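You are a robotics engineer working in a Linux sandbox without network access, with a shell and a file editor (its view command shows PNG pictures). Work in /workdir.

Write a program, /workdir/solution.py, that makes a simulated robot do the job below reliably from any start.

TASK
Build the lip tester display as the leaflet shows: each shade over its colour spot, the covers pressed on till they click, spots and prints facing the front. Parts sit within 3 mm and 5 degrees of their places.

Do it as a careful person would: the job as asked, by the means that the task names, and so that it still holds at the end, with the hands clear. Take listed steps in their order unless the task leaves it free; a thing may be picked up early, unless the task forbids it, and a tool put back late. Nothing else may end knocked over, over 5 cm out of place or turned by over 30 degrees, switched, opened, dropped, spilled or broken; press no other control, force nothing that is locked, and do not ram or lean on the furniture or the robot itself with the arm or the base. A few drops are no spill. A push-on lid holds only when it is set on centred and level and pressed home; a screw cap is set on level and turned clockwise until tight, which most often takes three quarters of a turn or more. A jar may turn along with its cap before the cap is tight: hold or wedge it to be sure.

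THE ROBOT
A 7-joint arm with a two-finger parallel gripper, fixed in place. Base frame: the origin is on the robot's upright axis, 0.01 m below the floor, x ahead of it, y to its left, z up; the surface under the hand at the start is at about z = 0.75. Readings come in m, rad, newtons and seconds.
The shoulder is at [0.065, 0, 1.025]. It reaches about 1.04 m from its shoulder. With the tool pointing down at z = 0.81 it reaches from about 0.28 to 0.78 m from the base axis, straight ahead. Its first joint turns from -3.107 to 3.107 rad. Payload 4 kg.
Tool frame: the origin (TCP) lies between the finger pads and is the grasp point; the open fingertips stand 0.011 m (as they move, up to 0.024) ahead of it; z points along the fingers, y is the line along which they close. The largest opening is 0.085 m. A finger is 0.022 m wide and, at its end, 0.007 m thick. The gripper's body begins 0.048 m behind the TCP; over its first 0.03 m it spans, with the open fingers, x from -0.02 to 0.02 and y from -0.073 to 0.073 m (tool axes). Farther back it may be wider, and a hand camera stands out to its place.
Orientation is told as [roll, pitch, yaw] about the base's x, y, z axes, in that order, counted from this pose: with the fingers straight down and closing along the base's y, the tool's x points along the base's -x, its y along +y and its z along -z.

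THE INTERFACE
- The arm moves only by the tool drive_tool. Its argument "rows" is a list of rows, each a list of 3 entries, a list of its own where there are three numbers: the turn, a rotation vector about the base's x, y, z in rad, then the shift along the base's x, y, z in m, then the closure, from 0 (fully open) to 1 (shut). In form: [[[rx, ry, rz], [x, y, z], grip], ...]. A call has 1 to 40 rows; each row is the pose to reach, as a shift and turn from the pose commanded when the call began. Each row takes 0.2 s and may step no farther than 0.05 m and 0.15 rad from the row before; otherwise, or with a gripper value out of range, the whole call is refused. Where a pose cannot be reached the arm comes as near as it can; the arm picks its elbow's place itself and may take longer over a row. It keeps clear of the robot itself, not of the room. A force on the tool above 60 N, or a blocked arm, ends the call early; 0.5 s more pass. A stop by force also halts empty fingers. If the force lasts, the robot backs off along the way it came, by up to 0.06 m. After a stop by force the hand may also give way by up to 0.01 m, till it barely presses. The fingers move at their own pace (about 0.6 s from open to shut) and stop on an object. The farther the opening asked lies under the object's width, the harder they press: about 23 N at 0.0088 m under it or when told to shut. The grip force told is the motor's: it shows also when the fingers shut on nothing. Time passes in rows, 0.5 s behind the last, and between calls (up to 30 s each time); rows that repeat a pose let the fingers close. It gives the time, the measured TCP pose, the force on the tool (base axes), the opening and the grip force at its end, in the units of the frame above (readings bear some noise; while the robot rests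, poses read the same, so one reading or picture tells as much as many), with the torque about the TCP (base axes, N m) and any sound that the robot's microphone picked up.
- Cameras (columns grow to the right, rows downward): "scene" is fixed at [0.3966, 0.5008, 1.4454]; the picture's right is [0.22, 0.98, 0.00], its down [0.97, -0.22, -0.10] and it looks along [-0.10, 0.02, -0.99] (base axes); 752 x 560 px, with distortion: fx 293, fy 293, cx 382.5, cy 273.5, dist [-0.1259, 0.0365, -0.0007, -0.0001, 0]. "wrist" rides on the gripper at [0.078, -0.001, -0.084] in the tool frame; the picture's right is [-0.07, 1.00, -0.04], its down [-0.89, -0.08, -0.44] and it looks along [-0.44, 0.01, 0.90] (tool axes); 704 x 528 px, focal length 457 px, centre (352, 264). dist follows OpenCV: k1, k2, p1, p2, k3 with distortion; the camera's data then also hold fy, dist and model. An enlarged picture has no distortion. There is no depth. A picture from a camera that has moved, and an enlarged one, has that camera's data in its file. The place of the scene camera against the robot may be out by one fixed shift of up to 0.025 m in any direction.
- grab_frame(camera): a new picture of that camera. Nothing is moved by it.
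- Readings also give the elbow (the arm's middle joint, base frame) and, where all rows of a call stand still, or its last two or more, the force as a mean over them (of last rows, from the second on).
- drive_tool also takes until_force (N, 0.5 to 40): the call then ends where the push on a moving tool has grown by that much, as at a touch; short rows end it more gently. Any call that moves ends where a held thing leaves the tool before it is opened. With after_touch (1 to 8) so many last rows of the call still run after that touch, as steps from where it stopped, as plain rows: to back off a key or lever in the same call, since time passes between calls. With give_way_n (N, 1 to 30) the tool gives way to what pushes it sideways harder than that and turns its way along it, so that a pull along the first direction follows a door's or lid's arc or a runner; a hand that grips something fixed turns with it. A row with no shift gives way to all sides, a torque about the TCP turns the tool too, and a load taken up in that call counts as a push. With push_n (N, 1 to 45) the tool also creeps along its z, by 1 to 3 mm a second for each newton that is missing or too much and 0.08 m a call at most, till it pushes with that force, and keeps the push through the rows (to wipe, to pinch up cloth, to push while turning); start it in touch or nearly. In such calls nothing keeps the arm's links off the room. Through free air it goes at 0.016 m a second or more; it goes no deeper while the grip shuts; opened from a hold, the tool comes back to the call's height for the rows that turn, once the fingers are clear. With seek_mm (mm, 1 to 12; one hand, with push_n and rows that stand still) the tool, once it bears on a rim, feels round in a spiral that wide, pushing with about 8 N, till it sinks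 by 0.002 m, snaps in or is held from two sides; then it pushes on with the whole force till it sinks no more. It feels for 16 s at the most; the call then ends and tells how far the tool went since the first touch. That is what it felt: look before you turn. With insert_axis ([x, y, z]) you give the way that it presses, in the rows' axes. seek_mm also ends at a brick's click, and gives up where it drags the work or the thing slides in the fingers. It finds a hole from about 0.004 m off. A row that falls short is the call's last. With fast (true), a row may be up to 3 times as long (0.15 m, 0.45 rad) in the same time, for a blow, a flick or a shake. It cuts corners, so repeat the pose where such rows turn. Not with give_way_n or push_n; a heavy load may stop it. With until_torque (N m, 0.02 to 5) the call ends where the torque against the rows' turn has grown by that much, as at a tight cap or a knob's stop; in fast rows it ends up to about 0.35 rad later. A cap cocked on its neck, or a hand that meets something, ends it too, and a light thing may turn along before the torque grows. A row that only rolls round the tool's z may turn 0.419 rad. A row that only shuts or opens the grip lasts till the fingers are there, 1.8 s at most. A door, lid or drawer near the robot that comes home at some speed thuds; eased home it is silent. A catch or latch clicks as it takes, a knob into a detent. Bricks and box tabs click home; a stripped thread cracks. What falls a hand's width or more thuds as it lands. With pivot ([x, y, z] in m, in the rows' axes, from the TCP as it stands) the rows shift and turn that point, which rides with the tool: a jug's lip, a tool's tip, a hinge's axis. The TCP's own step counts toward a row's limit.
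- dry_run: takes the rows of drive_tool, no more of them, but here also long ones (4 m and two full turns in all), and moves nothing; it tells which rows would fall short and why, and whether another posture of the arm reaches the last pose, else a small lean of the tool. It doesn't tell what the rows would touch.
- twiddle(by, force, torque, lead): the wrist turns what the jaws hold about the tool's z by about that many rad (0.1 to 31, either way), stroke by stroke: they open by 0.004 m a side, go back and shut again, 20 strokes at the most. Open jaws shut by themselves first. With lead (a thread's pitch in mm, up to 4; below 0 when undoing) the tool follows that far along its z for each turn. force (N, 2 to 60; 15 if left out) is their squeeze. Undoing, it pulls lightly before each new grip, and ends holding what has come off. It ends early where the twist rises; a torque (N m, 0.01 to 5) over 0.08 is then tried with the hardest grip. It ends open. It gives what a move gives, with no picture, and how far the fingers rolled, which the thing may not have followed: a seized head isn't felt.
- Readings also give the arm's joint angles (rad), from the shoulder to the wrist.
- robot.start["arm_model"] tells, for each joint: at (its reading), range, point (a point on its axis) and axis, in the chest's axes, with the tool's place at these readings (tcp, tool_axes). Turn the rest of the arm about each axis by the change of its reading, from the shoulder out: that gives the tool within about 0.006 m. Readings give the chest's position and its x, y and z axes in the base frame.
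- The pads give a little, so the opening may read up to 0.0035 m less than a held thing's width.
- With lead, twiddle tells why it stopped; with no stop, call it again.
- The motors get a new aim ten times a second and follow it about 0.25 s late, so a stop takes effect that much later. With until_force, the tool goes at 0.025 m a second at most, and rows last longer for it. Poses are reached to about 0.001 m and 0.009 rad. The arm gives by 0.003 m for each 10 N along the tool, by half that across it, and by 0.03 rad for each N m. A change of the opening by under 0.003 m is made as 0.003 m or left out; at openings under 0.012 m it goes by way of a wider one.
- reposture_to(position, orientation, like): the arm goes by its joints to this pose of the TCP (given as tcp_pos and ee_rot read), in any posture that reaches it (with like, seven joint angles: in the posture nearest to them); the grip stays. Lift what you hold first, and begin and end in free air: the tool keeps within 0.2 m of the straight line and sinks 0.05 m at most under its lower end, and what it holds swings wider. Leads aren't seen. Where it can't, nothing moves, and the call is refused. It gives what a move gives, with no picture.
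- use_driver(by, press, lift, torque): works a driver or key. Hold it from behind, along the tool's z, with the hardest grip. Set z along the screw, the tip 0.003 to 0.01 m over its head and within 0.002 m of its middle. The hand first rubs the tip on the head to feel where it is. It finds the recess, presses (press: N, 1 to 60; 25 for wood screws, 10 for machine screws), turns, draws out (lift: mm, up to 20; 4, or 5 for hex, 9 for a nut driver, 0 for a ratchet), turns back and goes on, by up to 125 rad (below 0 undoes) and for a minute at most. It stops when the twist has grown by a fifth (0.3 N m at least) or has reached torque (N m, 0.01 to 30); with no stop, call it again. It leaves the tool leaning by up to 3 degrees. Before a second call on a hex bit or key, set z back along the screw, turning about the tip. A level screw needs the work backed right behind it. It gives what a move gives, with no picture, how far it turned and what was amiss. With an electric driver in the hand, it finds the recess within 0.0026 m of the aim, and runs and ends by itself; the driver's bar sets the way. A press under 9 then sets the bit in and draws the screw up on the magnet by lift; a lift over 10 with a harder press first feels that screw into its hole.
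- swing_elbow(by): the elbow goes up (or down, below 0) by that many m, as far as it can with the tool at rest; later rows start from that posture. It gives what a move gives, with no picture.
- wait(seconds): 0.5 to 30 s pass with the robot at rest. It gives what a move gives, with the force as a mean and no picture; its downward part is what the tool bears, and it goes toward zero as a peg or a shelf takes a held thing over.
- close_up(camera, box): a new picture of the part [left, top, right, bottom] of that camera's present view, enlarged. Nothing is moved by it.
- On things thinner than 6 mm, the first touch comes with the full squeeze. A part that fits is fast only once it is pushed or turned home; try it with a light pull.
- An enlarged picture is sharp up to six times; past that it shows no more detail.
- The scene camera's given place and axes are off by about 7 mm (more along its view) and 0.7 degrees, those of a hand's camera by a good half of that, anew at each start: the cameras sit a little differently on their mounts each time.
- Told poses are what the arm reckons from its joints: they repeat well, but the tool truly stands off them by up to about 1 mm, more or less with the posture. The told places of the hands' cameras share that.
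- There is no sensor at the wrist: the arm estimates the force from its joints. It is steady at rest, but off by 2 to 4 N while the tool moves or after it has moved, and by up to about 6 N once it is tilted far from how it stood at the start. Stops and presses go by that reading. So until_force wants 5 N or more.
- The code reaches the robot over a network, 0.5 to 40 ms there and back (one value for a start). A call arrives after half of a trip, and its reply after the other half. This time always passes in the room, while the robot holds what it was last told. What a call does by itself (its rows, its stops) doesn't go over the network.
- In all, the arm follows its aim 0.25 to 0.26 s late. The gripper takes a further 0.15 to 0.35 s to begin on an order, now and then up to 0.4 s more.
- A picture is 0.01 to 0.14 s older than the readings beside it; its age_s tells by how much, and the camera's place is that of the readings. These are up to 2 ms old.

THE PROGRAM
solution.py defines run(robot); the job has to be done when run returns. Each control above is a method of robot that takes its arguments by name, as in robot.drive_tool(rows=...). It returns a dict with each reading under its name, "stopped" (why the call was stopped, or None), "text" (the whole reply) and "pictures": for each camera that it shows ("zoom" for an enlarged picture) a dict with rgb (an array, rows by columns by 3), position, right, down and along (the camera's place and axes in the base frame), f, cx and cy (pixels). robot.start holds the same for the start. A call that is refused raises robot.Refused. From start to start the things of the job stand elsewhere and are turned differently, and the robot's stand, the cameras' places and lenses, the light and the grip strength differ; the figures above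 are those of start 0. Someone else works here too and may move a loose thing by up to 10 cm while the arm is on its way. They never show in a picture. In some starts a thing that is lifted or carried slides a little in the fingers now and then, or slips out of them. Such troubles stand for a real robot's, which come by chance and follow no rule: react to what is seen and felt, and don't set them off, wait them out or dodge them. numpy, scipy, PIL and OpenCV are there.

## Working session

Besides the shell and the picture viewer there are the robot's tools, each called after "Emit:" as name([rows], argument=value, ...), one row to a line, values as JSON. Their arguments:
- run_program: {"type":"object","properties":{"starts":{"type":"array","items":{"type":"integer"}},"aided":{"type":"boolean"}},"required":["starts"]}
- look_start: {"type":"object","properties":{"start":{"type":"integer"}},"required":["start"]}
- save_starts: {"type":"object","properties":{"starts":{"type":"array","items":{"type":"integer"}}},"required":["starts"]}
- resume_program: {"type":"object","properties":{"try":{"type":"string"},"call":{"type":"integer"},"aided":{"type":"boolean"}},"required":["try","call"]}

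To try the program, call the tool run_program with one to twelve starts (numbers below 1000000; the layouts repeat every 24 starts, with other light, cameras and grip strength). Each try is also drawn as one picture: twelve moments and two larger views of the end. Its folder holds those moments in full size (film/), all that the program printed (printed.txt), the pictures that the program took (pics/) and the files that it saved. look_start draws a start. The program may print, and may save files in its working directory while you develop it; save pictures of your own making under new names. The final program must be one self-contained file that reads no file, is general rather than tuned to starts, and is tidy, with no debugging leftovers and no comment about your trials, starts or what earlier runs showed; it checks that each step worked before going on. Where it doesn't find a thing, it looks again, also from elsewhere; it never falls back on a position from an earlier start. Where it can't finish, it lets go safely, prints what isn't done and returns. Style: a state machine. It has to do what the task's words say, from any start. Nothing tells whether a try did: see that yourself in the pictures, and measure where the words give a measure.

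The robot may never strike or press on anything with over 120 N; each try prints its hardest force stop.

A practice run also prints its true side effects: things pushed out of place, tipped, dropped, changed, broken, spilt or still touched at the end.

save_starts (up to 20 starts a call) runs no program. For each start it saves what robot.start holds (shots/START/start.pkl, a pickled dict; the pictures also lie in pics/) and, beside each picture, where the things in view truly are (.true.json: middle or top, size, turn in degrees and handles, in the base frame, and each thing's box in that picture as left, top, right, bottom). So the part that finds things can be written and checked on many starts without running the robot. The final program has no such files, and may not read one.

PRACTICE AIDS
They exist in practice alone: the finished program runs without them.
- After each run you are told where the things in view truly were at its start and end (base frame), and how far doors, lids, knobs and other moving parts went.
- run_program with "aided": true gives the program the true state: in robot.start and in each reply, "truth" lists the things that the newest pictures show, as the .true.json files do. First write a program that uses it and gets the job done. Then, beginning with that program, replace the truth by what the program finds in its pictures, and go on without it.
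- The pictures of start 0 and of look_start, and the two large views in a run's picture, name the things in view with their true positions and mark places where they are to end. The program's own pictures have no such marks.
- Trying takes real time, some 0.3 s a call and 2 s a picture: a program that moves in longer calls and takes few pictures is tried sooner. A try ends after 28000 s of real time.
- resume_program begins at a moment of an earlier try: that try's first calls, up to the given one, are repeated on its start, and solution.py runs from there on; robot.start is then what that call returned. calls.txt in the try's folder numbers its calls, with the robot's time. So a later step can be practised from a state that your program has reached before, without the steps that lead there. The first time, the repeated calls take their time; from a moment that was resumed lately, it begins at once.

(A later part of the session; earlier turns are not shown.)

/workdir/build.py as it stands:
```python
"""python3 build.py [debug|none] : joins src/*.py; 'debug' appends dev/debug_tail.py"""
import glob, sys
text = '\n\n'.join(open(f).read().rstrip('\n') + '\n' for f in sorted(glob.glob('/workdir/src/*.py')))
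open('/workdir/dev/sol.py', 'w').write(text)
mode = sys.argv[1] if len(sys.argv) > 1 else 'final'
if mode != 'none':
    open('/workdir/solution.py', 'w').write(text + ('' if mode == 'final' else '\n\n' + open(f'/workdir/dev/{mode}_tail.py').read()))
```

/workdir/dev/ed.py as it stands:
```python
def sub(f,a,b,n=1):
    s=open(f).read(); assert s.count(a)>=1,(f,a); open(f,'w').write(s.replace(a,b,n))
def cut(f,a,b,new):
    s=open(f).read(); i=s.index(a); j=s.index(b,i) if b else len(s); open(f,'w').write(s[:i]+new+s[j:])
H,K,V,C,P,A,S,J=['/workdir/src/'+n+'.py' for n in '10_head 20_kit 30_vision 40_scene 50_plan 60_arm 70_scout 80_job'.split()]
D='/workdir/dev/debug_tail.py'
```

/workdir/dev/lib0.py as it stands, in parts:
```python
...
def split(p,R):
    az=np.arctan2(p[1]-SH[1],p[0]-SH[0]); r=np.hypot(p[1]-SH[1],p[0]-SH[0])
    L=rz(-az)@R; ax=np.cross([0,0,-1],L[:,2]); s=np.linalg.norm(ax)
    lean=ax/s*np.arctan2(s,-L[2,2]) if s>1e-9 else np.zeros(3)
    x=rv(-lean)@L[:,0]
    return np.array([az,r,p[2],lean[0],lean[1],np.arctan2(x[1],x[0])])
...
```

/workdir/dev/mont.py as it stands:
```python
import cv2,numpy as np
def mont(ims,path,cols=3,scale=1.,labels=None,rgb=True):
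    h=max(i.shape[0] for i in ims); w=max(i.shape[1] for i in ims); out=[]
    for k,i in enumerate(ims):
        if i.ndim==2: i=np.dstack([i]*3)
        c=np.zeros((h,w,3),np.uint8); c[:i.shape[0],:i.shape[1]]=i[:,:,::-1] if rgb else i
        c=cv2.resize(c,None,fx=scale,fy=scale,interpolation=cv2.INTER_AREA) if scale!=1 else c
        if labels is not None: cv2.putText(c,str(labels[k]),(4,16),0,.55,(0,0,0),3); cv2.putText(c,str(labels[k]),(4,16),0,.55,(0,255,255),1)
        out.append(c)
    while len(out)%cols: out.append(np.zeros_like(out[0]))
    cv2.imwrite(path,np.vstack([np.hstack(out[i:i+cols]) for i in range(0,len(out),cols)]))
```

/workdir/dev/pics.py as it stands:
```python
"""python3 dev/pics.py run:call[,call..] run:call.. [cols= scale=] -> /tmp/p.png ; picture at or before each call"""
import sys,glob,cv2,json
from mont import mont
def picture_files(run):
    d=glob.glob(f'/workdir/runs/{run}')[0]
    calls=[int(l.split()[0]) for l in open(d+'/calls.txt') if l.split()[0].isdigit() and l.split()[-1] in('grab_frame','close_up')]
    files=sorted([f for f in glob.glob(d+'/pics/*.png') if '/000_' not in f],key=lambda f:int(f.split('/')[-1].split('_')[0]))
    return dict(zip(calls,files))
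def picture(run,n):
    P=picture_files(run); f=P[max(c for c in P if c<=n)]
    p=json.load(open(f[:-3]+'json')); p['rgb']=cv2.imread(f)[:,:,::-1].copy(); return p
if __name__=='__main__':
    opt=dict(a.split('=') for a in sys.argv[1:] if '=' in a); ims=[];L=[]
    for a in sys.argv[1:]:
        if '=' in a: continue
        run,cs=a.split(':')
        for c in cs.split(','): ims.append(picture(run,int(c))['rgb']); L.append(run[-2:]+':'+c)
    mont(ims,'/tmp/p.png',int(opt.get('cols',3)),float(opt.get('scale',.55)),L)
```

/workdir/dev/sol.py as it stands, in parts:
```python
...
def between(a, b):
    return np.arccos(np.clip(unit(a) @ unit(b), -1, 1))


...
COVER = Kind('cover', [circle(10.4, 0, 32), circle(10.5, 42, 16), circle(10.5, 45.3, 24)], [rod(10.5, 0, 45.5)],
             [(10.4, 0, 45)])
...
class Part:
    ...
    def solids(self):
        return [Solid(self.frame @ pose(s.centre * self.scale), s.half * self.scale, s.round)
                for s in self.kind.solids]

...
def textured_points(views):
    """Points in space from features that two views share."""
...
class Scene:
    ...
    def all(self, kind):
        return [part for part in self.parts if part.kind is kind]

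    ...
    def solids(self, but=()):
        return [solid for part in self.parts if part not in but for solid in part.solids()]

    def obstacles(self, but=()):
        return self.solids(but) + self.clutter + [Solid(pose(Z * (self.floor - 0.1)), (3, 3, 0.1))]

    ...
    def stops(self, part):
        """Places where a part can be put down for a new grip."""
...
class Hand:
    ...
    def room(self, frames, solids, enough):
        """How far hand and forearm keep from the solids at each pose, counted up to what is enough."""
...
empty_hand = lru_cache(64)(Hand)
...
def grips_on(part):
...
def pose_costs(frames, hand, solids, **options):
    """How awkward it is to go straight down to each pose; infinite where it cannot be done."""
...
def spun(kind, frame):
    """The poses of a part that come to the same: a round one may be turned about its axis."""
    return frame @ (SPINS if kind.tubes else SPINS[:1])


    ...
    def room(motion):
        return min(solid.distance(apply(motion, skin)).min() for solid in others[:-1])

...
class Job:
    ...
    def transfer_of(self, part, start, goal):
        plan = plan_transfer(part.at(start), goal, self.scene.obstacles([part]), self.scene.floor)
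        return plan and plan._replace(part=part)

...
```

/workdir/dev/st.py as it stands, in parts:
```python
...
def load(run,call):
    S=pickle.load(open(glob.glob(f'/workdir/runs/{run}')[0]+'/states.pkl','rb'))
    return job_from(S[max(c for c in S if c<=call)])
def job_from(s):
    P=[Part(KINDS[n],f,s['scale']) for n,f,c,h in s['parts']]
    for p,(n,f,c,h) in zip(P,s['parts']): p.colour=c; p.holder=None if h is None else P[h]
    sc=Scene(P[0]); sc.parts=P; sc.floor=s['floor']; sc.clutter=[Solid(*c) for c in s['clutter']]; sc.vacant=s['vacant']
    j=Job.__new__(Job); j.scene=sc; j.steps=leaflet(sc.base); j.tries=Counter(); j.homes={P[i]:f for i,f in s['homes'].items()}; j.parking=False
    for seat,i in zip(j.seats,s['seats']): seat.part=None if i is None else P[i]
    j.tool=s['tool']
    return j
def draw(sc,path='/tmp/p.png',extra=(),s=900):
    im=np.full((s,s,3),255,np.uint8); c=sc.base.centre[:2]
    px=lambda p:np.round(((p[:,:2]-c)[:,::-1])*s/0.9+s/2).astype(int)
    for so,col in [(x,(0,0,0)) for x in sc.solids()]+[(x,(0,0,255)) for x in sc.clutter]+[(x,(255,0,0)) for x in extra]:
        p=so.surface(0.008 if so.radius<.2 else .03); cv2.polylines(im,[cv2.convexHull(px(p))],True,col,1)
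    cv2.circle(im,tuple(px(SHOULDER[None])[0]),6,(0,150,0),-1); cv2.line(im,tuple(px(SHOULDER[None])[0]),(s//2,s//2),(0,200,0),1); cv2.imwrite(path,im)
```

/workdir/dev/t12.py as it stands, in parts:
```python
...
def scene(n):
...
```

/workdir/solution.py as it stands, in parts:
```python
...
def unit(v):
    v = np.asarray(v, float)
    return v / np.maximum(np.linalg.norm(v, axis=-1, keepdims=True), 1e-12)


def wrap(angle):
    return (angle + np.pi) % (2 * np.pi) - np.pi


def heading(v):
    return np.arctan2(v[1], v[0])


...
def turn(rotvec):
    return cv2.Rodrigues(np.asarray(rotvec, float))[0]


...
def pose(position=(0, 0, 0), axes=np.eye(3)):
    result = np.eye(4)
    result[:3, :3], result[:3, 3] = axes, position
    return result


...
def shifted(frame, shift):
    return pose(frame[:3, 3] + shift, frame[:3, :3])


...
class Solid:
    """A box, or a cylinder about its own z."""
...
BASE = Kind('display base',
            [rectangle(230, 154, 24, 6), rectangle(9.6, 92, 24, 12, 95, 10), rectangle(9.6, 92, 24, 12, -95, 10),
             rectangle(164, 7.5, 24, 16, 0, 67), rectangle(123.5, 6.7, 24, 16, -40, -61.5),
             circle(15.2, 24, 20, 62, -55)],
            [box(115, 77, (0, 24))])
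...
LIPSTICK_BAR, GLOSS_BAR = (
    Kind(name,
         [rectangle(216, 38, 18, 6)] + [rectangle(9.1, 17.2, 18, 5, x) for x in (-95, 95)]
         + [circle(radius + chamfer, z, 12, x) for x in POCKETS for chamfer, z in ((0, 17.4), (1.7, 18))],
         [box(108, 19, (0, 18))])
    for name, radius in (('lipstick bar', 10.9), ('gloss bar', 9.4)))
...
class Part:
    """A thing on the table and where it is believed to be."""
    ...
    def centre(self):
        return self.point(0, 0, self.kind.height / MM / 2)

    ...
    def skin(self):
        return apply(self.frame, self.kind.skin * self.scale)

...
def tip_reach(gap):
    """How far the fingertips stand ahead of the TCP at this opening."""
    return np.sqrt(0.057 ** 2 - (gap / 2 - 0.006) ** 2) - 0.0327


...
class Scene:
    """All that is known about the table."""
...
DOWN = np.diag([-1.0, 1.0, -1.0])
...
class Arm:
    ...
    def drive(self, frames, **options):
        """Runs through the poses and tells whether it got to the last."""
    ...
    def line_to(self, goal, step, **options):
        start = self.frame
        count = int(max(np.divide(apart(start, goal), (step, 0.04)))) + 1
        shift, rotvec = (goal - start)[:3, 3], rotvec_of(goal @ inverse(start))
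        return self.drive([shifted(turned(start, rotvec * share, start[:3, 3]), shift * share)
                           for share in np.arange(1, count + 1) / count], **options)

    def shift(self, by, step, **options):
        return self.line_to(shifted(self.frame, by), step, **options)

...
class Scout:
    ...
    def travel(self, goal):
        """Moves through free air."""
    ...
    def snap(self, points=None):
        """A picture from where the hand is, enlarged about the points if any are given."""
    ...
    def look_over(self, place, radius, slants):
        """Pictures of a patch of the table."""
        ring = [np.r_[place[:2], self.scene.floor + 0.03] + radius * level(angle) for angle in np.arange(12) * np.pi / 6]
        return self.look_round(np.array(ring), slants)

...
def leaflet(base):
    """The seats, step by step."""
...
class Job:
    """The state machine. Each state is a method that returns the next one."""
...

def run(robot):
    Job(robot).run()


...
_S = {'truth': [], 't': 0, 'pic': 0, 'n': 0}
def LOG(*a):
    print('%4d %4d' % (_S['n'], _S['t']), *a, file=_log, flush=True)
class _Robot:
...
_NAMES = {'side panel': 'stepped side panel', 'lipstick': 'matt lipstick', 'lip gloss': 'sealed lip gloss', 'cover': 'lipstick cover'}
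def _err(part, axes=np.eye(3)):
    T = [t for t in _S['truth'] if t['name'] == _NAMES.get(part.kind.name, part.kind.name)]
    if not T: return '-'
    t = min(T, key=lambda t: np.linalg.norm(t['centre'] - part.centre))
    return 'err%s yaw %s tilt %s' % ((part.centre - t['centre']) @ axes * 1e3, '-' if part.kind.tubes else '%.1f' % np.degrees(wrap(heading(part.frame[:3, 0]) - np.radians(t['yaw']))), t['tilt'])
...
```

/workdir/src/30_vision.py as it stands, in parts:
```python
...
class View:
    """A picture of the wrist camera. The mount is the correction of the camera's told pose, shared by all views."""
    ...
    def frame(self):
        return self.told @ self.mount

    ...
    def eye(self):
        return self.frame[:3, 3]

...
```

```bash
cd /workdir && python3 dev/sum.py runs/021*
```

```text
021_start0 calib 0.85 scale 1.049 clutter Booo |P |P |W |B shades 0.0082 0.0116 |L |L |L |L1.4/24 shades 0.0300 0.0389 |G |G !!@275 drive_tool stopped in row 4: the held thing left the tool; the commanded pose is now the measured one None  {@275 forget lip gloss [665.1 199.4 929.1] 0.97} {@275 carry the lip gloss slipped out of the fingers} |G |G |G |C |C |C |C |U {@439 follow panel rack [9.2 0.2]} {@439 slide panel rack 4 from home [30.8 5.7]} |S1.7/0 |H1.4/40 pi@460:0.55/0 ch@471:0.38/0  484  942 real 1688 cpu 132
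021_start1 calib 0.88 scale 1.076 clutter Booo |P |P1.3/24 seek15 |W |B shades 0.0152 0.0187 |L |L |L |L shades 0.0371 0.0527 |G |G |G |G |C |C |C |C al@437:0.61/1 |U {@477 follow panel rack [8.8 0.3]} {@477 slide panel rack 21 from home [71.2 0.3]} {@487 follow panel rack [8.1 0. ]} {@487 slide panel rack 12 from home [142.6 0.3]} {@497 slide panel rack 6 from home [200.1 0.5]} |S ap@499:0.43/1 {@499 approach the price strip is not where it was} {@506 follow panel rack [6.1 0.1]} |S slid@519[0.4, 0.1, -0.1]t11 |H ap@527:0.59/1 pi@530:0.67/0 ch@540:0.65/3 {@554 follow panel rack [6.8 0.2]} {@554 slide panel rack 19 from home [121.1 0.7]} {@564 follow panel rack [11.2 0.2]} {@564 slide panel rack 12 from home [49.4 0.5]} {@574 follow panel rack [7.8 0.3]} {@574 slide panel rack 5 from home [7. 0.8]}  579 1165 real 1926 cpu 189
021_start10 calib 0.89 scale 1.071 clutter Boo
021_start2 {@32 survey the display base was not found} calib 0.91 scale 1.046 clutter o |P |P |W !!@197 drive_tool stopped in row 7: the held thing left the tool; the commanded pose is now the measured one None  {@197 forget lipstick bar [177.7 574.9 799.1] 0.96} {@197 pick the lipstick bar slipped out of the fingers} |W slid@218[0.4, -0.7, 4.2]t0 seek4 down4 |B |L |L |L |L shades 0.0215 0.0297 |G |G |G |G |C |C |C al@426:0.67/1 |C |U {@496 follow panel rack [7. 0.4]} {@496 slide panel rack 4 from home [33.2 5.1]} |S ap@498:0.59/1 pi@501:0.55/1 slid@506[-0.5, 0.0, 0.0]t11 seek4 down-3 |H1.6/40 al@522:0.0/0 {@522 align the display base is not seen where it was} al@528:0.0/0 slid@528[2.8, -4.0, 0.2]t4 seek11 down9  543 1089 real 1895 cpu 141
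021_start3 calib 0.92 scale 0.950 clutter Boo |P |P |W |B |L |L |L |L |G |G |G |G |C al@326:0.64/1 |C1.4/48 ap@334:0.09/1 {@334 approach the cover is not where it was} {@346 forget cover [ 482.6 -234.6 758. ] 0.20} |C1.8/48 al@368:0.67/2 |C2.1/64 al@385:0.65/0 |C2.0/75 |U |S slid@431[0.1, -0.5, 0.9]t11 seek4 |H ch@453:0.32/3 {@457 check the header card does not sit in its place} {@467 forget header card [549.2 46.2 835.5] 0.48} {@537 regrip False False} {@559 regrip False False} !!@584 drive_tool stopped in row 22: the force on the tool passed its limit at 64 N (the readings are from after t {@590 regrip False False} {@620 forget lip gloss [562.2 110.6 856.2] 0.27} {@624 forget lip gloss [586.4 38.6 856.2] 0.39} {@670 forget lip gloss [598.8 2.7 856.2] 0.30} {@774 forget price strip [681. 54.3 758.6] 0.49} !!@775 drive_tool None thud  [-0.817, 0.323, 0.223, 2.299, -0.92, 0.651, 1.351] {@841 forget header card [ 513.2 -160.9 745.6] 0.19}  870 1779 real 2467 cpu 340
021_start4 calib 0.93 scale 0.969 clutter oo |P |P2.3/24 |W |B |L |L |L |L shades 0.0364 0.0476 |G |G |G |G |C |C |C al@471:0.64/2 |C1.4/75 ap@488:0.5/2 pi@491:0.55/0 {@495 align the cover has slid in the fingers} |C2.3/75 seek20 |U {@570 follow panel rack [4.1 0.9]} {@570 slide panel rack 4 from home [28.1 5.1]} {@580 follow panel rack [7.7 0.5]} {@580 slide panel rack 1 from home [30.4 5.9]} {@590 follow panel rack [3. 1.1]} {@590 slide panel rack 1 from home [37.2 6.2]} |S ap@592:0.49/1 {@592 approach the price strip is not where it was} {@598 follow panel rack [6. 0.1]} |S slid@611[1.4, 2.7, -0.2]t11 |H2.1/32 seek13 ch@633:0.6/1  642 1257 real 2007 cpu 195
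021_start5 calib 0.93 scale 0.964 clutter B
021_start6 calib 0.91 scale 1.006 clutter Booo |P |P1.4/24 |W |B |L |L |L |L shades 0.0198 0.0289 |G |G |G |G |C |C |C |C2.1/75 pi@391:0.0/0 {@391 pick the cover is not between the fingers} |C2.0/75 pi@413:0.0/0 {@413 pick the cover is not between the fingers} |C2.0/75 pi@435:0.0/0 {@435 pick the cover is not between the fingers} |C2.0/75 pi@453:0.0/0 {@453 pick the cover is not between the fingers} |C2.0/75 pi@479:0.0/0 {@479 pick the cover is not between the fingers} |C2.0/75 pi@497:0.0/0 {@497 pick the cover is not between the fingers} {@510 forget cover [529.1 167.9 759.6] 0.80}  523  992 real 1720 cpu 138
021_start7 calib 0.88 scale 1.070 clutter ooo |P |P |W |B shades 0.0199 0.0262 |L |L |L |L shades 0.0282 0.0347 |G |G |G |G |C |C |C al@455:0.67/2 {@473 regrip False False} {@495 regrip False False} {@518 regrip False False} {@542 regrip False False}  565 1098 real 1850 cpu 206
021_start8 calib 0.94 scale 1.079 clutter oo
```

```bash
cd /workdir/dev && awk '$1>=436 && $1<=470' ../runs/021_start3/log.txt | grep -v "refit follow" | grep -i "header\|down" | cut -c1-200; grep -h "header" ../runs/021_start[0124]/log.txt | grep "refit" | cut -c1-150; python3 pics.py 021_start3:441,447,453,455,457,465 021_start0:457,460,471
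```

```text
 438  894 CHOOSE header card (0, 67, 8)  cost 0.4 width 5 tilt 10 [ -2.5   0.  187.3] lean 0
 440  902   refit approach header card  1 0.84 d [-0.5 -0.6  0. ] err[-0.5  1.1  0.2] yaw 0.4 tilt 0
 443  906   refit pick header card  1 0.85 d [-0.1  0.2  0. ] err[-0.6  1.3  0.2] yaw 0.4 tilt 0
 450  922    down [0.4 0.4 0.2] F [0.1, 0.7, 0.8] q [-0.3  0.6 -0.5  1.5  0.2  1.1  1.7]
 453  926   refit check header card  1 0.32 d [ 0.1 -2.9  0. ] err[-3.8 -3.4  0.5] yaw 1.9 tilt 3
 457  934   refit inspect header card  2 0.47 d [3.4 0.2 0.1] err[-0.6 -0.3  0.6] yaw 0.5 tilt 3
 457  934 TROUBLE check the header card does not sit in its place -> recover tcp [481.  133.6 990.7] gap 14.1
 463  943   refit review header card  3 0.50 d [2.4 1.8 0.1] err[-1.3  1.   0.6] yaw -0.2 tilt 3
 467  950   refit inspect header card  2 0.48 d [3.3 0.8 0. ] err[-0.5 -0.   0.6] yaw 0.5 tilt 3
 467  950 NOTE forget header card [549.2  46.2 835.5] 0.48
 457  886   refit approach header card  1 0.75 d [-0.1 -0.1 -0. ] err[ 2.   1.6 -0.3] yaw 0.1 tilt 2
 460  890   refit pick header card  1 0.55 d [-0.1 -0.1  0. ] err[ 1.9  1.4 -0.3] yaw 0.4 tilt 2
 471  911   refit check header card  1 0.38 d [-0.2 -0.  -0. ] err[-1.  -1.3 -0.3] yaw -0.3 tilt 1
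 475  920   refit inspect header card  2 0.56 d [-0.6 -2.1  0.1] err[-1.4 -3.4 -0.3] yaw -0.6 tilt 1
 479  927   refit review header card  2 0.42 d [ 0.8 -0.9 -0. ] err[-0.8 -3.8 -0.3] yaw -0.6 tilt 1
 483  939   refit inspect header card  2 0.51 d [ 0.7 -1.  -0. ] err[-0.9 -3.9 -0.3] yaw -0.6 tilt 1
 332  603   refit review header card  11 0.87 d [0.4 0.7 0.1] err[0.2 0.2 0.4] yaw -0.0 tilt 0
 506 1008   refit review header card  3 0.51 d [-1.4  2.3 -0.1] err[0.9 3.3 0.5] yaw 0.9 tilt 2
 527 1058   refit approach header card  1 0.59 d [-0.8 -0.5  0. ] err[3.6 1.5 0.5] yaw 0.6 tilt 2
 530 1062   refit pick header card  1 0.67 d [0.3 0.1 0. ] err[3.9 1.6 0.5] yaw 1.2 tilt 2
 540 1084   refit check header card  1 0.65 d [ 1.5  2.2 -0. ] err[ 0.5  3.2 -1.1] yaw 0.2 tilt 1
 544 1090   refit inspect header card  2 0.56 d [2.1 3.4 0.2] err[ 1.1  4.4 -0.9] yaw 0.3 tilt 1
 578 1162   refit review header card  2 0.59 d [ 3.2  1.1 -0. ] err[ 4.3  5.7 -0.9] yaw 0.3 tilt 1
 515 1013   refit approach header card  1 0.84 d [1.6 1.  0.1] err[0.1 0.7 0.4] yaw -0.1 tilt 0
 518 1018   refit pick header card  1 0.92 d [ 1.5 -1.6  0. ] err[ 1.6 -0.9  0.5] yaw 0.0 tilt 0
 538 1079   refit inspect header card  2 0.55 d [2.2 1.1 0. ] err[ 5.  -5.4 -8.7] yaw 0.9 tilt 6
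 542 1085   refit review header card  2 0.72 d [0.1 2.5 0. ] err[ 4.9 -3.  -8.7] yaw -0.1 tilt 6
 336  610   refit review header card  11 0.86 d [0.1 0.8 0.1] err[-0.7  1.3  1.4] yaw 0.1 tilt 0
 383  717   refit review header card  11 0.88 d [0.5 0.8 0.1] err[-0.5  1.3  1.4] yaw 0.1 tilt 0
 598 1170   refit review header card  3 0.53 d [0.2 0.5 0.1] err[1.2 3.7 1.9] yaw 0.2 tilt 2
 619 1215   refit approach header card  1 0.91 d [-0.9 -1.5  0. ] err[-0.8  0.7  1.8] yaw 0.2 tilt 0
 622 1220   refit pick header card  1 0.93 d [0.2 0.2 0. ] err[-0.6  0.9  1.8] yaw 0.2 tilt 0
 633 1243   refit check header card  1 0.60 d [-1.1  0.5 -0. ] err[ 2.6 -0.2  0.8] yaw 1.5 tilt 2
 637 1248   refit inspect header card  2 0.57 d [ 0.4  0.7 -0. ] err[ 4.1 -0.1  0.8] yaw 2.0 tilt 2
 641 1253   refit review header card  2 0.62 d [-0.   1.9  0. ] err[3.3 1.5 0.8] yaw 1.9 tilt 2
```

View /tmp/p.png

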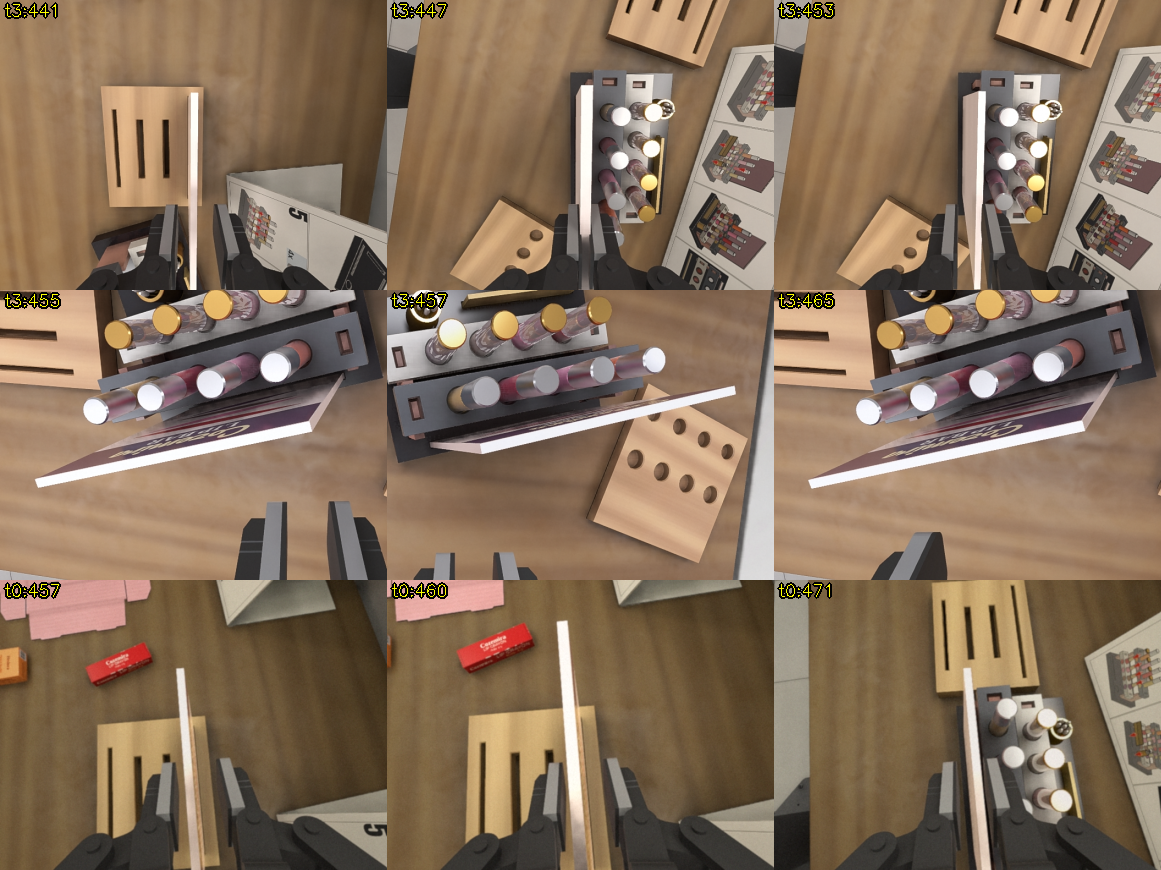

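```bash
cd /workdir && ls runs/021_start0 runs/021_start0/film; tail -3 runs/021_start0/printed.txt | cut -c1-200; tail -2 runs/021_start0/calls.txt; tail -2 runs/021_start5/calls.txt; tail -2 runs/021_start5/log.txt | cut -c1-150; cat runs/021_start5/printed.txt | tail -3; free -m; cat /sys/fs/cgroup/memory.max 2>/dev/null; cd dev; export OMP_NUM_THREADS=1; cat > a.py <<'EOF'
from st import *
from pics import *
import resource
r='021_start5'; P=picture_files(r)
V=[View(picture(r,c),np.eye(4)) for c in sorted(P)[:17]+[c for c in sorted(P) if 66<c<80][-3:]]
p=textured_points(V); print(len(V),len(p),resource.getrusage(0).ru_maxrss/1e3)
print((p[:,2]>.75).sum())
EOF
python3 a.py
```

```text
runs/021_start0:
calls.txt
film
film.png
log.txt
pics
printed.txt
solution.py
states.pkl

runs/021_start0/film:
00_0s.png
01_26s.png
02_92s.png
03_119s.png
04_151s.png
05_207s.png
06_316s.png
07_394s.png
08_493s.png
09_607s.png
10_833s.png
11_943s.png
carry: the lip gloss slipped out of the fingers
The display is built.
483 939.6 s close_up
484 942.7 s drive_tool
130 192.9 s drive_tool
131 192.9 s close_up
 131  192   refit inspect cover  2 0.93 d [-0.4 -0.1  0.2] -
 131  192   study cover [483.5 384.5 774. ] None -
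               total        used        free      shared  buff/cache   available
Mem:            3984         360        3420          13         433        3624
Swap:              0           0           0
20 254 330.956
226
```

```bash
cd /workdir/dev; cat > sw.py <<'EOF'
"""swatches: spot colour (top) over the colour of the tube seated there"""
from st import *
import os
rows=[]
for d in sys.argv[1:]:
    if not os.path.exists(d+'/states.pkl'): continue
    S=pickle.load(open(d+'/states.pkl','rb')); s=max(S.values(),key=lambda s:sum(x is not None for x in s['seats'])); j=job_from(s)
    im=np.full((70,560,3),255,np.uint8); cv2.putText(im,d.split('/')[-1].replace('start',''),(2,35),0,.5,(0,0,0)); k=0
    for seat in j.seats:
        if seat.spot is not None:
            x=110+k*52+(k//4)*20; k+=1
            if seat.part and seat.part.colour is not None: im[2:32,x:x+48]=seat.below.part.colour[seat.spot][::-1]; im[32:62,x:x+48]=seat.part.colour[::-1]
    rows.append(im)
if len(rows)%2: rows.append(rows[0]*0+255)
cv2.imwrite('/tmp/p.png',np.vstack([np.hstack(rows[i:i+2]) for i in range(0,len(rows),2)]))
EOF
python3 sw.py ../runs/020* ../runs/021*
```

```text
(no output)
```

View /tmp/p.png

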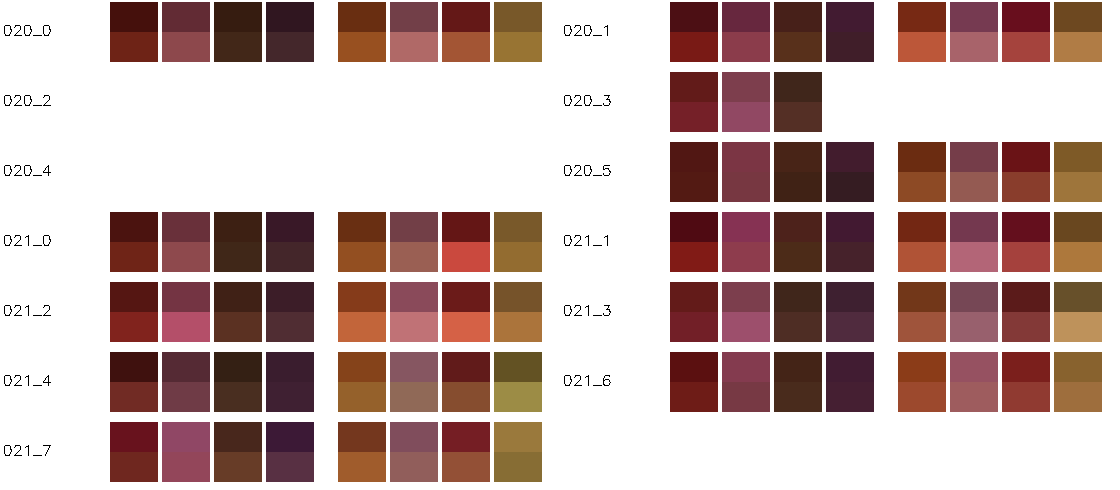

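```bash
cd /workdir/dev; grep "study lip gloss" ../runs/020_start0/log.txt ../runs/021_start4/log.txt | cut -c1-130; python3 pics.py 020_start0:81,83,85,87,89,91,93,95 021_start4:79,81,83,87 cols=4 scale=.42
```

```text
../runs/020_start0/log.txt:  84  149   study lip gloss [670.9 186.6 797.5] [163.5, 85.5, 52.0] err[-0.1  0.6 -0.5] yaw - tilt 0
../runs/020_start0/log.txt:  88  153   study lip gloss [577.1 279.7 797.8] [152.0, 116.5, 51.0] err[ 0.1  0.7 -0.2] yaw - tilt 0
../runs/020_start0/log.txt:  92  157   study lip gloss [639.7 217.7 797.8] [176.5, 105.0, 103.0] err[ 0.7  0.7 -0.2] yaw - tilt 0
../runs/020_start0/log.txt:  96  161   study lip gloss [608.2 248.7 797.8] [152.0, 80.0, 32.5] err[ 0.2  0.7 -0.2] yaw - tilt 0
../runs/021_start4/log.txt:  81  141   study lip gloss [429.9 383.6 791.6] [144.5, 105.0, 87.5] err[0.9 1.6 0.6] yaw - tilt 0
../runs/021_start4/log.txt:  85  145   study lip gloss [469.5 374.  791.3] [149.5, 97.0, 43.0] err[0.5 1.  0.3] yaw - tilt 0
../runs/021_start4/log.txt:  89  149   study lip gloss [549.1 355.2 791.6] [156.0, 140.0, 69.0] err[1.1 1.2 0.6] yaw - tilt 0
../runs/021_start4/log.txt:  93  152   study lip gloss [509.3 364.6 791.3] [134.0, 77.5, 47.0] err[0.3 0.6 0.3] yaw - tilt 0
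```

View /tmp/p.png

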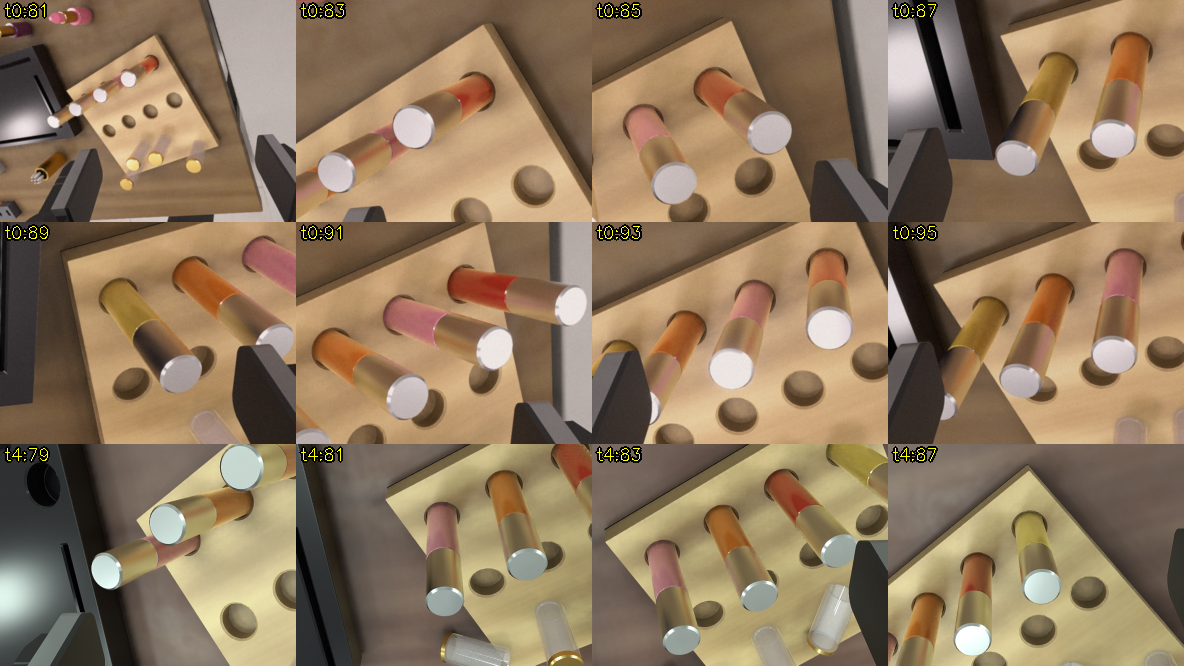

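```bash
cd /workdir/dev && export OMP_NUM_THREADS=1 && cat > a.py <<'EOF'
from st import *
j=load('021_start7',473); sc=j.scene
for p in sc.all(COVER): print(p.centre,p.axis,p.holder and p.holder.kind.name)
c=[p for p in sc.all(COVER) if not p.upright][0]; so=sc.obstacles([c])
ok=[]
for g in grips_on(c):
    picks=spun(COVER,c.frame)@g.frame; h=empty_hand(g.width+.006)
    k=pose_costs(picks,h,so).min()
    if k<9 and h.room(picks[:1],c.solids(),.003)[0]>.001: ok.append((round(np.degrees(between(g.frame[:3,2],-Z))),round(float(k),1)))
print(sorted(set(ok)))
for pl in sc.stops(c): print(pl.frame[:3,2:].T.ravel(), bool(j.transfer_of(c,c.frame,pl.frame)))
draw(sc,'/tmp/a.png',s=600)
EOF
python3 a.py; grep -n "cover" ../runs/021_start7/log.txt | grep "study" | cut -c1-120;  head -5 ../runs/021_start2/log.txt | cut -c1-200; python3 pics.py 021_start2:26,28,30,32 021_start7:127,129,131,133 cols=4 scale=.42; python3 -c "
import cv2,numpy as np
a=cv2.imread('/tmp/a.png')[100:500];p=cv2.imread('/tmp/p.png');a=cv2.copyMakeBorder(a,0,0,0,p.shape[1]-600,0);cv2.imwrite('/tmp/p.png',np.vstack([p,a]))"
```

```text
[0.388 0.45  0.845] [0. 0. 1.] lipstick
[0.36  0.482 0.845] [0. 0. 1.] lipstick
[0.41  0.286 0.75 ] [-0.565  0.825  0.012] None
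[0.416 0.417 0.845] [0. 0. 1.] lipstick
[]
[-0.148 -0.989  0.     0.139  0.523  0.75 ] False
[0.    0.    1.    0.135 0.499 0.738] False
[0.    0.    1.    0.23  0.539 0.738] False
[-0.229 -0.973  0.     0.169  0.465  0.75 ] False
[0.    0.    1.    0.186 0.586 0.738] False
[0.    0.    1.    0.164 0.442 0.738] False
[-0.21  -0.978  0.     0.191  0.61   0.75 ] False
[-0.667 -0.745  0.     0.339  0.312  0.75 ] False
[-0.327 -0.945  0.     0.201  0.407  0.75 ] False
[0.    0.    1.    0.142 0.633 0.738] False
[-0.963 -0.27   0.     0.43   0.104  0.75 ] False
[0.    0.    1.    0.322 0.293 0.738] False
[0.    0.    1.    0.193 0.384 0.738] False
[-0.129 -0.992  0.     0.145  0.657  0.75 ] False
[0.    0.    1.    0.406 0.097 0.738] False
34: 118  187   study cover [510.1 149.3 778.9] None -
36: 122  191   study cover [528.6 109.1 778.7] None -
38: 128  220   study cover [409.5 285.8 750.3] None -
196: 392  750   study cover [480.7 171.9 766.7] None -
  32   53 TROUBLE survey the display base was not found -> survey tcp [ 184.1  519.3 1065.5] gap 85.3
  63  100 base 0.90 scale 1.047 err[-2.2  0.5  0.6] yaw -0.0 tilt 0
  69  134    !! swing_elbow None None SHORT [1.388, 0.871, 0.445, 0.911, 0.066, 1.538, -1.855]
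  78  144 calib 0.91 scale 1.046 20 err[-0.5  0.3  0.9] yaw -0.1 tilt 0 [-5.  -3.1 -8.6] [-5.5  0.6 -4.1] clutter o
  82  150   refit inspect panel rack  2 0.98 d [ 1.7  0.3 -0. ] -
```

View /tmp/p.png

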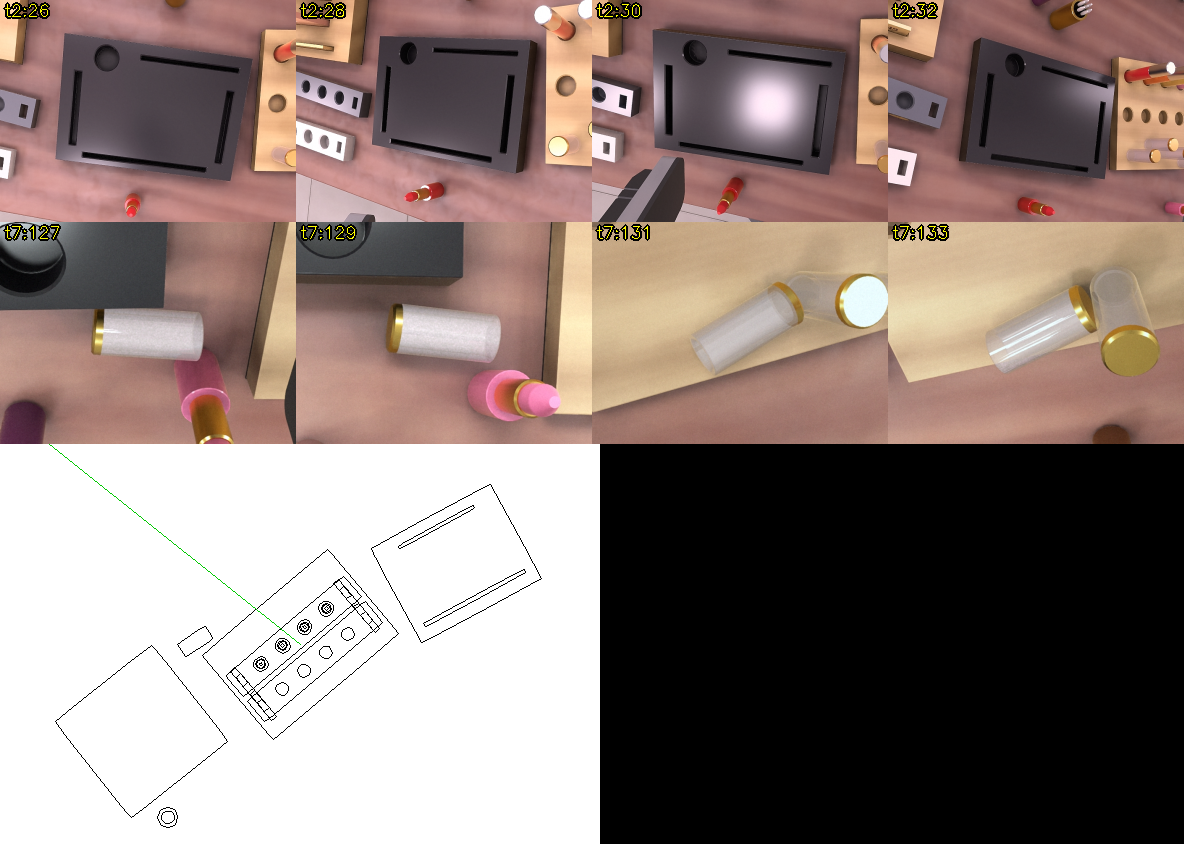

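```bash
cd /workdir && cat > resume.py <<'EOF'
"""python3 resume.py RUN CALL [experiment.py] : builds a solution.py that restores the state saved at that call"""
import sys,subprocess,pickle,glob
subprocess.run(['python3','/workdir/build.py','debug'])
d=glob.glob('/workdir/runs/'+sys.argv[1])[0]; S=pickle.load(open(d+'/states.pkl','rb')); call=max(c for c in S if c<=int(sys.argv[2]))
print('resume',d.split('/')[-1],call)
open('/workdir/solution.py','a').write(f'''
def restored(robot):
    s = pickle.loads({pickle.dumps(S[call])!r})
    robot = _Robot(robot); _S['n'] = {call}; robot.start = robot.wait(seconds=0.5)
    j = Job(robot); kinds = {{k.name: k for k in globals().values() if isinstance(k, Kind)}}
    P = [Part(kinds[n], f, s['scale']) for n, f, c, h in s['parts']]
    for p, (n, f, c, h) in zip(P, s['parts']): p.colour = c; p.holder = None if h is None else P[h]
    sc = Scene(P[0]); sc.parts = P; sc.floor = s['floor']; sc.clutter = [Solid(*c) for c in s['clutter']]; sc.vacant = s['vacant']
    j.scene = j.scout.scene = sc; j.steps = leaflet(sc.base); j.homes = {{P[i]: f for i, f in s['homes'].items()}}
    for seat, i in zip(j.seats, s['seats']): seat.part = None if i is None else P[i]
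    j.scout.mount[:] = s['mount']; j.arm.opening = s['opening']
    return j
def experiment(j):
    def survey(): return j.choose
    j.survey = survey; j.run()
def run(robot):
    try: experiment(restored(robot))
    except Exception: LOG(traceback.format_exc()); print(traceback.format_exc()[-600:])
    _verdict(robot)
'''+(open(sys.argv[3]).read() if len(sys.argv)>3 else ''))
EOF
cd dev && python3 - <<'EOF'
from ed import *
cut(D,"def run(robot):",None,'''def _verdict(robot):
    T = robot.grab_frame(camera='scene').get('truth')
    if not T: return
    b = [t for t in T if t['name'] == 'display base'][0]; k = max(b['size']) / 0.230
    base = Part(BASE, pose(np.array(b['centre']) - Z * 0.012 * k, turn(Z * np.radians(b['yaw']))), k); out = []
    for seat in itertools.chain(*leaflet(base)):
        p = seat.filled; C = [t for t in T if t['name'] == _NAMES.get(p.kind.name, p.kind.name)]
        if not C: continue
        t = min(C, key=lambda t: np.linalg.norm(t['centre'] - p.centre)); e = (t['centre'] - p.centre) @ base.frame[:3, :3] * 1e3
        yaw = 0 if p.kind.tubes else np.degrees(wrap(np.radians(t['yaw'] - b['yaw'])))
        if (np.linalg.norm(e) > 2.2 or abs(yaw) > 2 or t['tilt'] > 1) and not (p.kind is COVER and np.linalg.norm(e) > 20): out.append('%s%s y%.0f t%d' % (p.kind.name, e, yaw, t['tilt']))
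    LOG('NOTE VERDICT', out or 'all within 2.2 mm')
def run(robot):
    import resource
    t0 = time.time()
    try: Job(_Robot(robot)).run()
    except Exception: LOG(traceback.format_exc()); print(traceback.format_exc()[-400:])
    _verdict(robot)
    LOG('real', int(time.time() - t0), 'cpu', int(time.process_time()), 'MB', resource.getrusage(0).ru_maxrss // 1000)
''')
EOF
cat > e1.py <<'EOF'
def drag(j, part, way, length):
    arm = j.arm; top = np.r_[part.centre[:2], part.skin()[:, 2].max()]
    fr = np.array([pose(top + Z * tip_reach(0), turn(Z * (heading(way) + a)) @ DOWN) for a in (0, np.pi)])
    c = pose_costs(fr, empty_hand(0), j.scene.obstacles([part])); LOG(c); f = fr[c.argmin()]
    arm.opening = 0; j.scout.travel(shifted(f, Z * 0.03)); j.scout.snap()
    arm.line_to(shifted(f, Z * 0.004), 0.005)
    arm.line_to(shifted(f, -Z * 0.008), 0.001, until_force=5); LOG('touch', (arm.frame - f)[:3, 3] * 1e3, arm.force)
    arm.line_to(shifted(f, -Z * 0.003), 0.002); LOG('press', (arm.frame - f)[:3, 3] * 1e3, arm.force)
    g = shifted(f, -Z * 0.003)
    arm.drive([shifted(g, way * d) for d in np.arange(0, length, 0.002)]); LOG('dragged', (arm.frame - f)[:3, 3] * 1e3, arm.force); j.scout.snap()
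    arm.shift(Z * 0.03, 0.003); j.scout.snap(); LOG(_err(part))
    j.scout.look_over(part.centre, 0.1, (0.0,)); LOG(_err(part))
def experiment(j):
    c = [p for p in j.scene.all(COVER) if not p.upright]
    if c: drag(j, c[0], unit(np.cross(c[0].axis, -Z)), 0.03)
    else:
        b = j.scene.all(GLOSS_BAR)[0]; drag(j, b, -b.frame[:3, 1], 0.03)
EOF
cd .. && python3 resume.py 020_start2 216 dev/e1.py
```

```text
resume 020_start2 216
```

Emit:
resume_program(try="020_start2", call=216, aided=true)

```text
start 2: the program ran to its end; ended at 369 s after 14 calls; force stops 0; side effects: none; picture: runs/022_start2/film.png
truly, at the start (base frame, m): display base middle [0.438, 0.402, 0.745], turned 130.0 degrees; stepped side panel middle [0.37, 0.704, 0.784], turned -143.0 degrees; stepped side panel middle [0.337, 0.679, 0.784], turned -143.0 degrees; lipstick bar middle [0.18, 0.574, 0.742], turned -55.0 degrees; gloss bar middle [0.26, 0.602, 0.742], turned -58.0 degrees; header card middle [0.402, 0.728, 0.843], turned 127.0 degrees; price strip middle [0.306, 0.656, 0.758], turned -53.0 degrees; matt lipstick middle [0.331, 0.325, 0.768], turned -28.0 degrees; matt lipstick middle [0.549, 0.086, 0.768], turned -179.0 degrees; matt lipstick middle [0.713, 0.18, 0.768], turned 35.0 degrees; matt lipstick middle [0.552, 0.532, 0.768], turned -44.0 degrees; sealed lip gloss middle [0.644, 0.309, 0.781], turned -78.0 degrees; sealed lip gloss middle [0.708, 0.248, 0.781], turned -167.0 degrees; sealed lip gloss middle [0.612, 0.339, 0.781], turned -42.0 degrees; sealed lip gloss middle [0.676, 0.278, 0.781], turned 93.0 degrees; wand cup middle [0.561, 0.488, 0.766], turned -77.0 degrees
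truly, at the end (base frame, m): display base middle [0.438, 0.402, 0.745], turned 130.0 degrees; stepped side panel middle [0.494, 0.319, 0.787], turned 130.0 degrees; stepped side panel middle [0.367, 0.472, 0.787], turned 130.0 degrees; lipstick bar middle [0.45, 0.411, 0.788], turned 130.0 degrees; gloss bar middle [0.26, 0.591, 0.742], turned -48.0 degrees; header card middle [0.402, 0.728, 0.843], turned 127.0 degrees; price strip middle [0.306, 0.656, 0.758], turned -53.0 degrees; matt lipstick middle [0.331, 0.325, 0.768], turned -28.0 degrees; matt lipstick middle [0.549, 0.086, 0.768], turned -179.0 degrees; panel block middle [0.355, 0.693, 0.746], turned -53.0 degrees; peach blush box middle [0.066, 0.763, 0.744], turned -32.0 degrees; lip crayon box middle [0.224, 0.836, 0.743], turned 79.0 degrees; pink kit box inner wall middle [0.116, 0.863, 0.734], turned to -0.0 degrees (shut 90.0, open 0.0); pink kit box wall top middle [0.1, 0.885, 0.734], turned to -0.0 degrees (shut 90.0, open 0.0); pink kit box front wall middle [0.083, 0.908, 0.734], turned to -0.0 degrees (shut 90.0, open 0.0)
truly, parts that move: pink kit box inner wall turns from 90 (shut) to 0 (open) degrees: -0 at the start, -0 to -0 on the way, -0 at the end; pink kit box wall top turns from 90 (shut) to 0 (open) degrees: -0 at the start, -0 to -0 on the way, -0 at the end; pink kit box front wall turns from 90 (shut) to 0 (open) degrees: -0 at the start, -0 to -0 on the way, -0 at the end
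```

```bash
cd /workdir && cat runs/022*/log.txt | cut -c1-170; python3 resume.py 021_start7 473 dev/e1.py
```

```text
 218  353 [0.  0.8]
 222  359 touch [-0.1  0.1 -0.3] [-1.0, 0.9, 0.8]
 223  360 press [-0.2  0.2 -0.4] [-1.3, 0.9, 4.1]
 224  364 dragged [-18.4 -17.3  -0.1] [1.1, 3.0, 7.2]
 227  367 err[18.8 19.6  0.1] yaw 0.2 tilt 0
 229  369   look_over 1 []
 229  369 err[18.8 19.6  0.1] yaw 0.2 tilt 0
 229  369 NOTE VERDICT ['gloss bar[259.2 -18.1 -87.9] y-178 t0', 'lipstick[ 72.7 147.2 -50.9] y0 t0', 'lipstick[ 30.7 147.2 -50.9] y0 t0', 'lipstick[-11.2 147.2 -50.9] y0
resume 021_start7 473
```

Emit:
resume_program(try="021_start7", call=473, aided=true)

```text
start 7: the program ran to its end; ended at 912 s after 14 calls; force stops 0; side effects: none; picture: runs/023_start7/film.png
truly, at the start (base frame, m): display base middle [0.415, 0.444, 0.751], turned -50.0 degrees; stepped side panel middle [0.31, 0.686, 0.791], turned -152.0 degrees; stepped side panel middle [0.274, 0.666, 0.791], turned -152.0 degrees; lipstick bar middle [0.164, 0.442, 0.748], turned -63.0 degrees; gloss bar middle [0.186, 0.586, 0.748], turned 133.0 degrees; header card middle [0.345, 0.705, 0.851], turned 118.0 degrees; price strip middle [0.239, 0.648, 0.764], turned -62.0 degrees; matt lipstick middle [0.537, 0.477, 0.774], turned 72.0 degrees; matt lipstick middle [0.406, 0.248, 0.774], turned -23.0 degrees; matt lipstick middle [0.407, 0.096, 0.774], turned 14.0 degrees; matt lipstick middle [0.323, 0.294, 0.774], turned 52.0 degrees; sealed lip gloss middle [0.555, 0.3, 0.788], turned -132.0 degrees; sealed lip gloss middle [0.583, 0.265, 0.788], turned 99.0 degrees; sealed lip gloss middle [0.639, 0.194, 0.788], turned -58.0 degrees; sealed lip gloss middle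 [0.611, 0.229, 0.788], turned -76.0 degrees; wand cup middle [0.674, 0.245, 0.772], turned 97.0 degrees
truly, at the end (base frame, m): display base middle [0.415, 0.444, 0.751], turned -50.0 degrees; stepped side panel middle [0.489, 0.374, 0.794], turned -50.0 degrees; stepped side panel middle [0.357, 0.529, 0.794], turned -50.0 degrees; lipstick bar middle [0.403, 0.435, 0.795], turned -50.0 degrees; gloss bar middle [0.441, 0.466, 0.838], turned -50.0 degrees; header card middle [0.345, 0.705, 0.851], turned 118.0 degrees; price strip middle [0.239, 0.648, 0.764], turned -62.0 degrees; matt lipstick middle [0.362, 0.485, 0.827], turned 87.0 degrees; matt lipstick middle [0.418, 0.419, 0.827], turned 142.0 degrees; matt lipstick middle [0.445, 0.387, 0.827], turned 108.0 degrees; sealed lip gloss middle [0.427, 0.483, 0.878], turned 154.0 degrees; sealed lip gloss middle [0.455, 0.451, 0.878], turned 15.0 degrees; sealed lip gloss middle [0.483, 0.418, 0.878], turned -8.0 degrees; wand cup middle [0.674, 0.245, 0.772], turned 97.0 degrees; lipstick cover middle [0.398, 0.278, 0.75], turned -145.0 degrees; lipstick cover middle [0.362, 0.485, 0.846], turned -124.0 degrees
```

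```bash
cd /workdir && cat runs/023*/log.txt | cut -c1-170; ls runs/023*/pics; head -3 runs/023*/calls.txt
```

```text
 475  896 [ 0. inf]
 479  902 touch [ 0.3  0.4 -0.7] [0.2, -1.8, 1.0]
 480  903 press [-0.5 -0.4 -0.8] [0.1, -1.4, 4.6]
 481  907 dragged [-22.7 -15.5  -1.5] [-0.5, -1.9, 7.8]
 484  909 -
 486  911   look_over 1 []
 486  911 -
 486  911 NOTE VERDICT ['lipstick[-1.3  1.8  0.6] y0 t0', 'lipstick[42.5  2.3  0.6] y0 t0', 'lipstick[-0.3  2.3  0.6] y0 t0', 'lipstick[-1.2  2.4  0.6] y0 t0', 'lip gloss
521_wrist.json
521_wrist.png
523_wrist.json
523_wrist.png
525_wrist.json
525_wrist.png
530_wrist.json
530_wrist.png
532_wrist.json
532_wrist.png
534_zoom.json
534_zoom.png
535_scene.json
535_scene.png
1 0.0 s grab_frame
2 5.6 s reposture_to
3 7.5 s drive_tool
```

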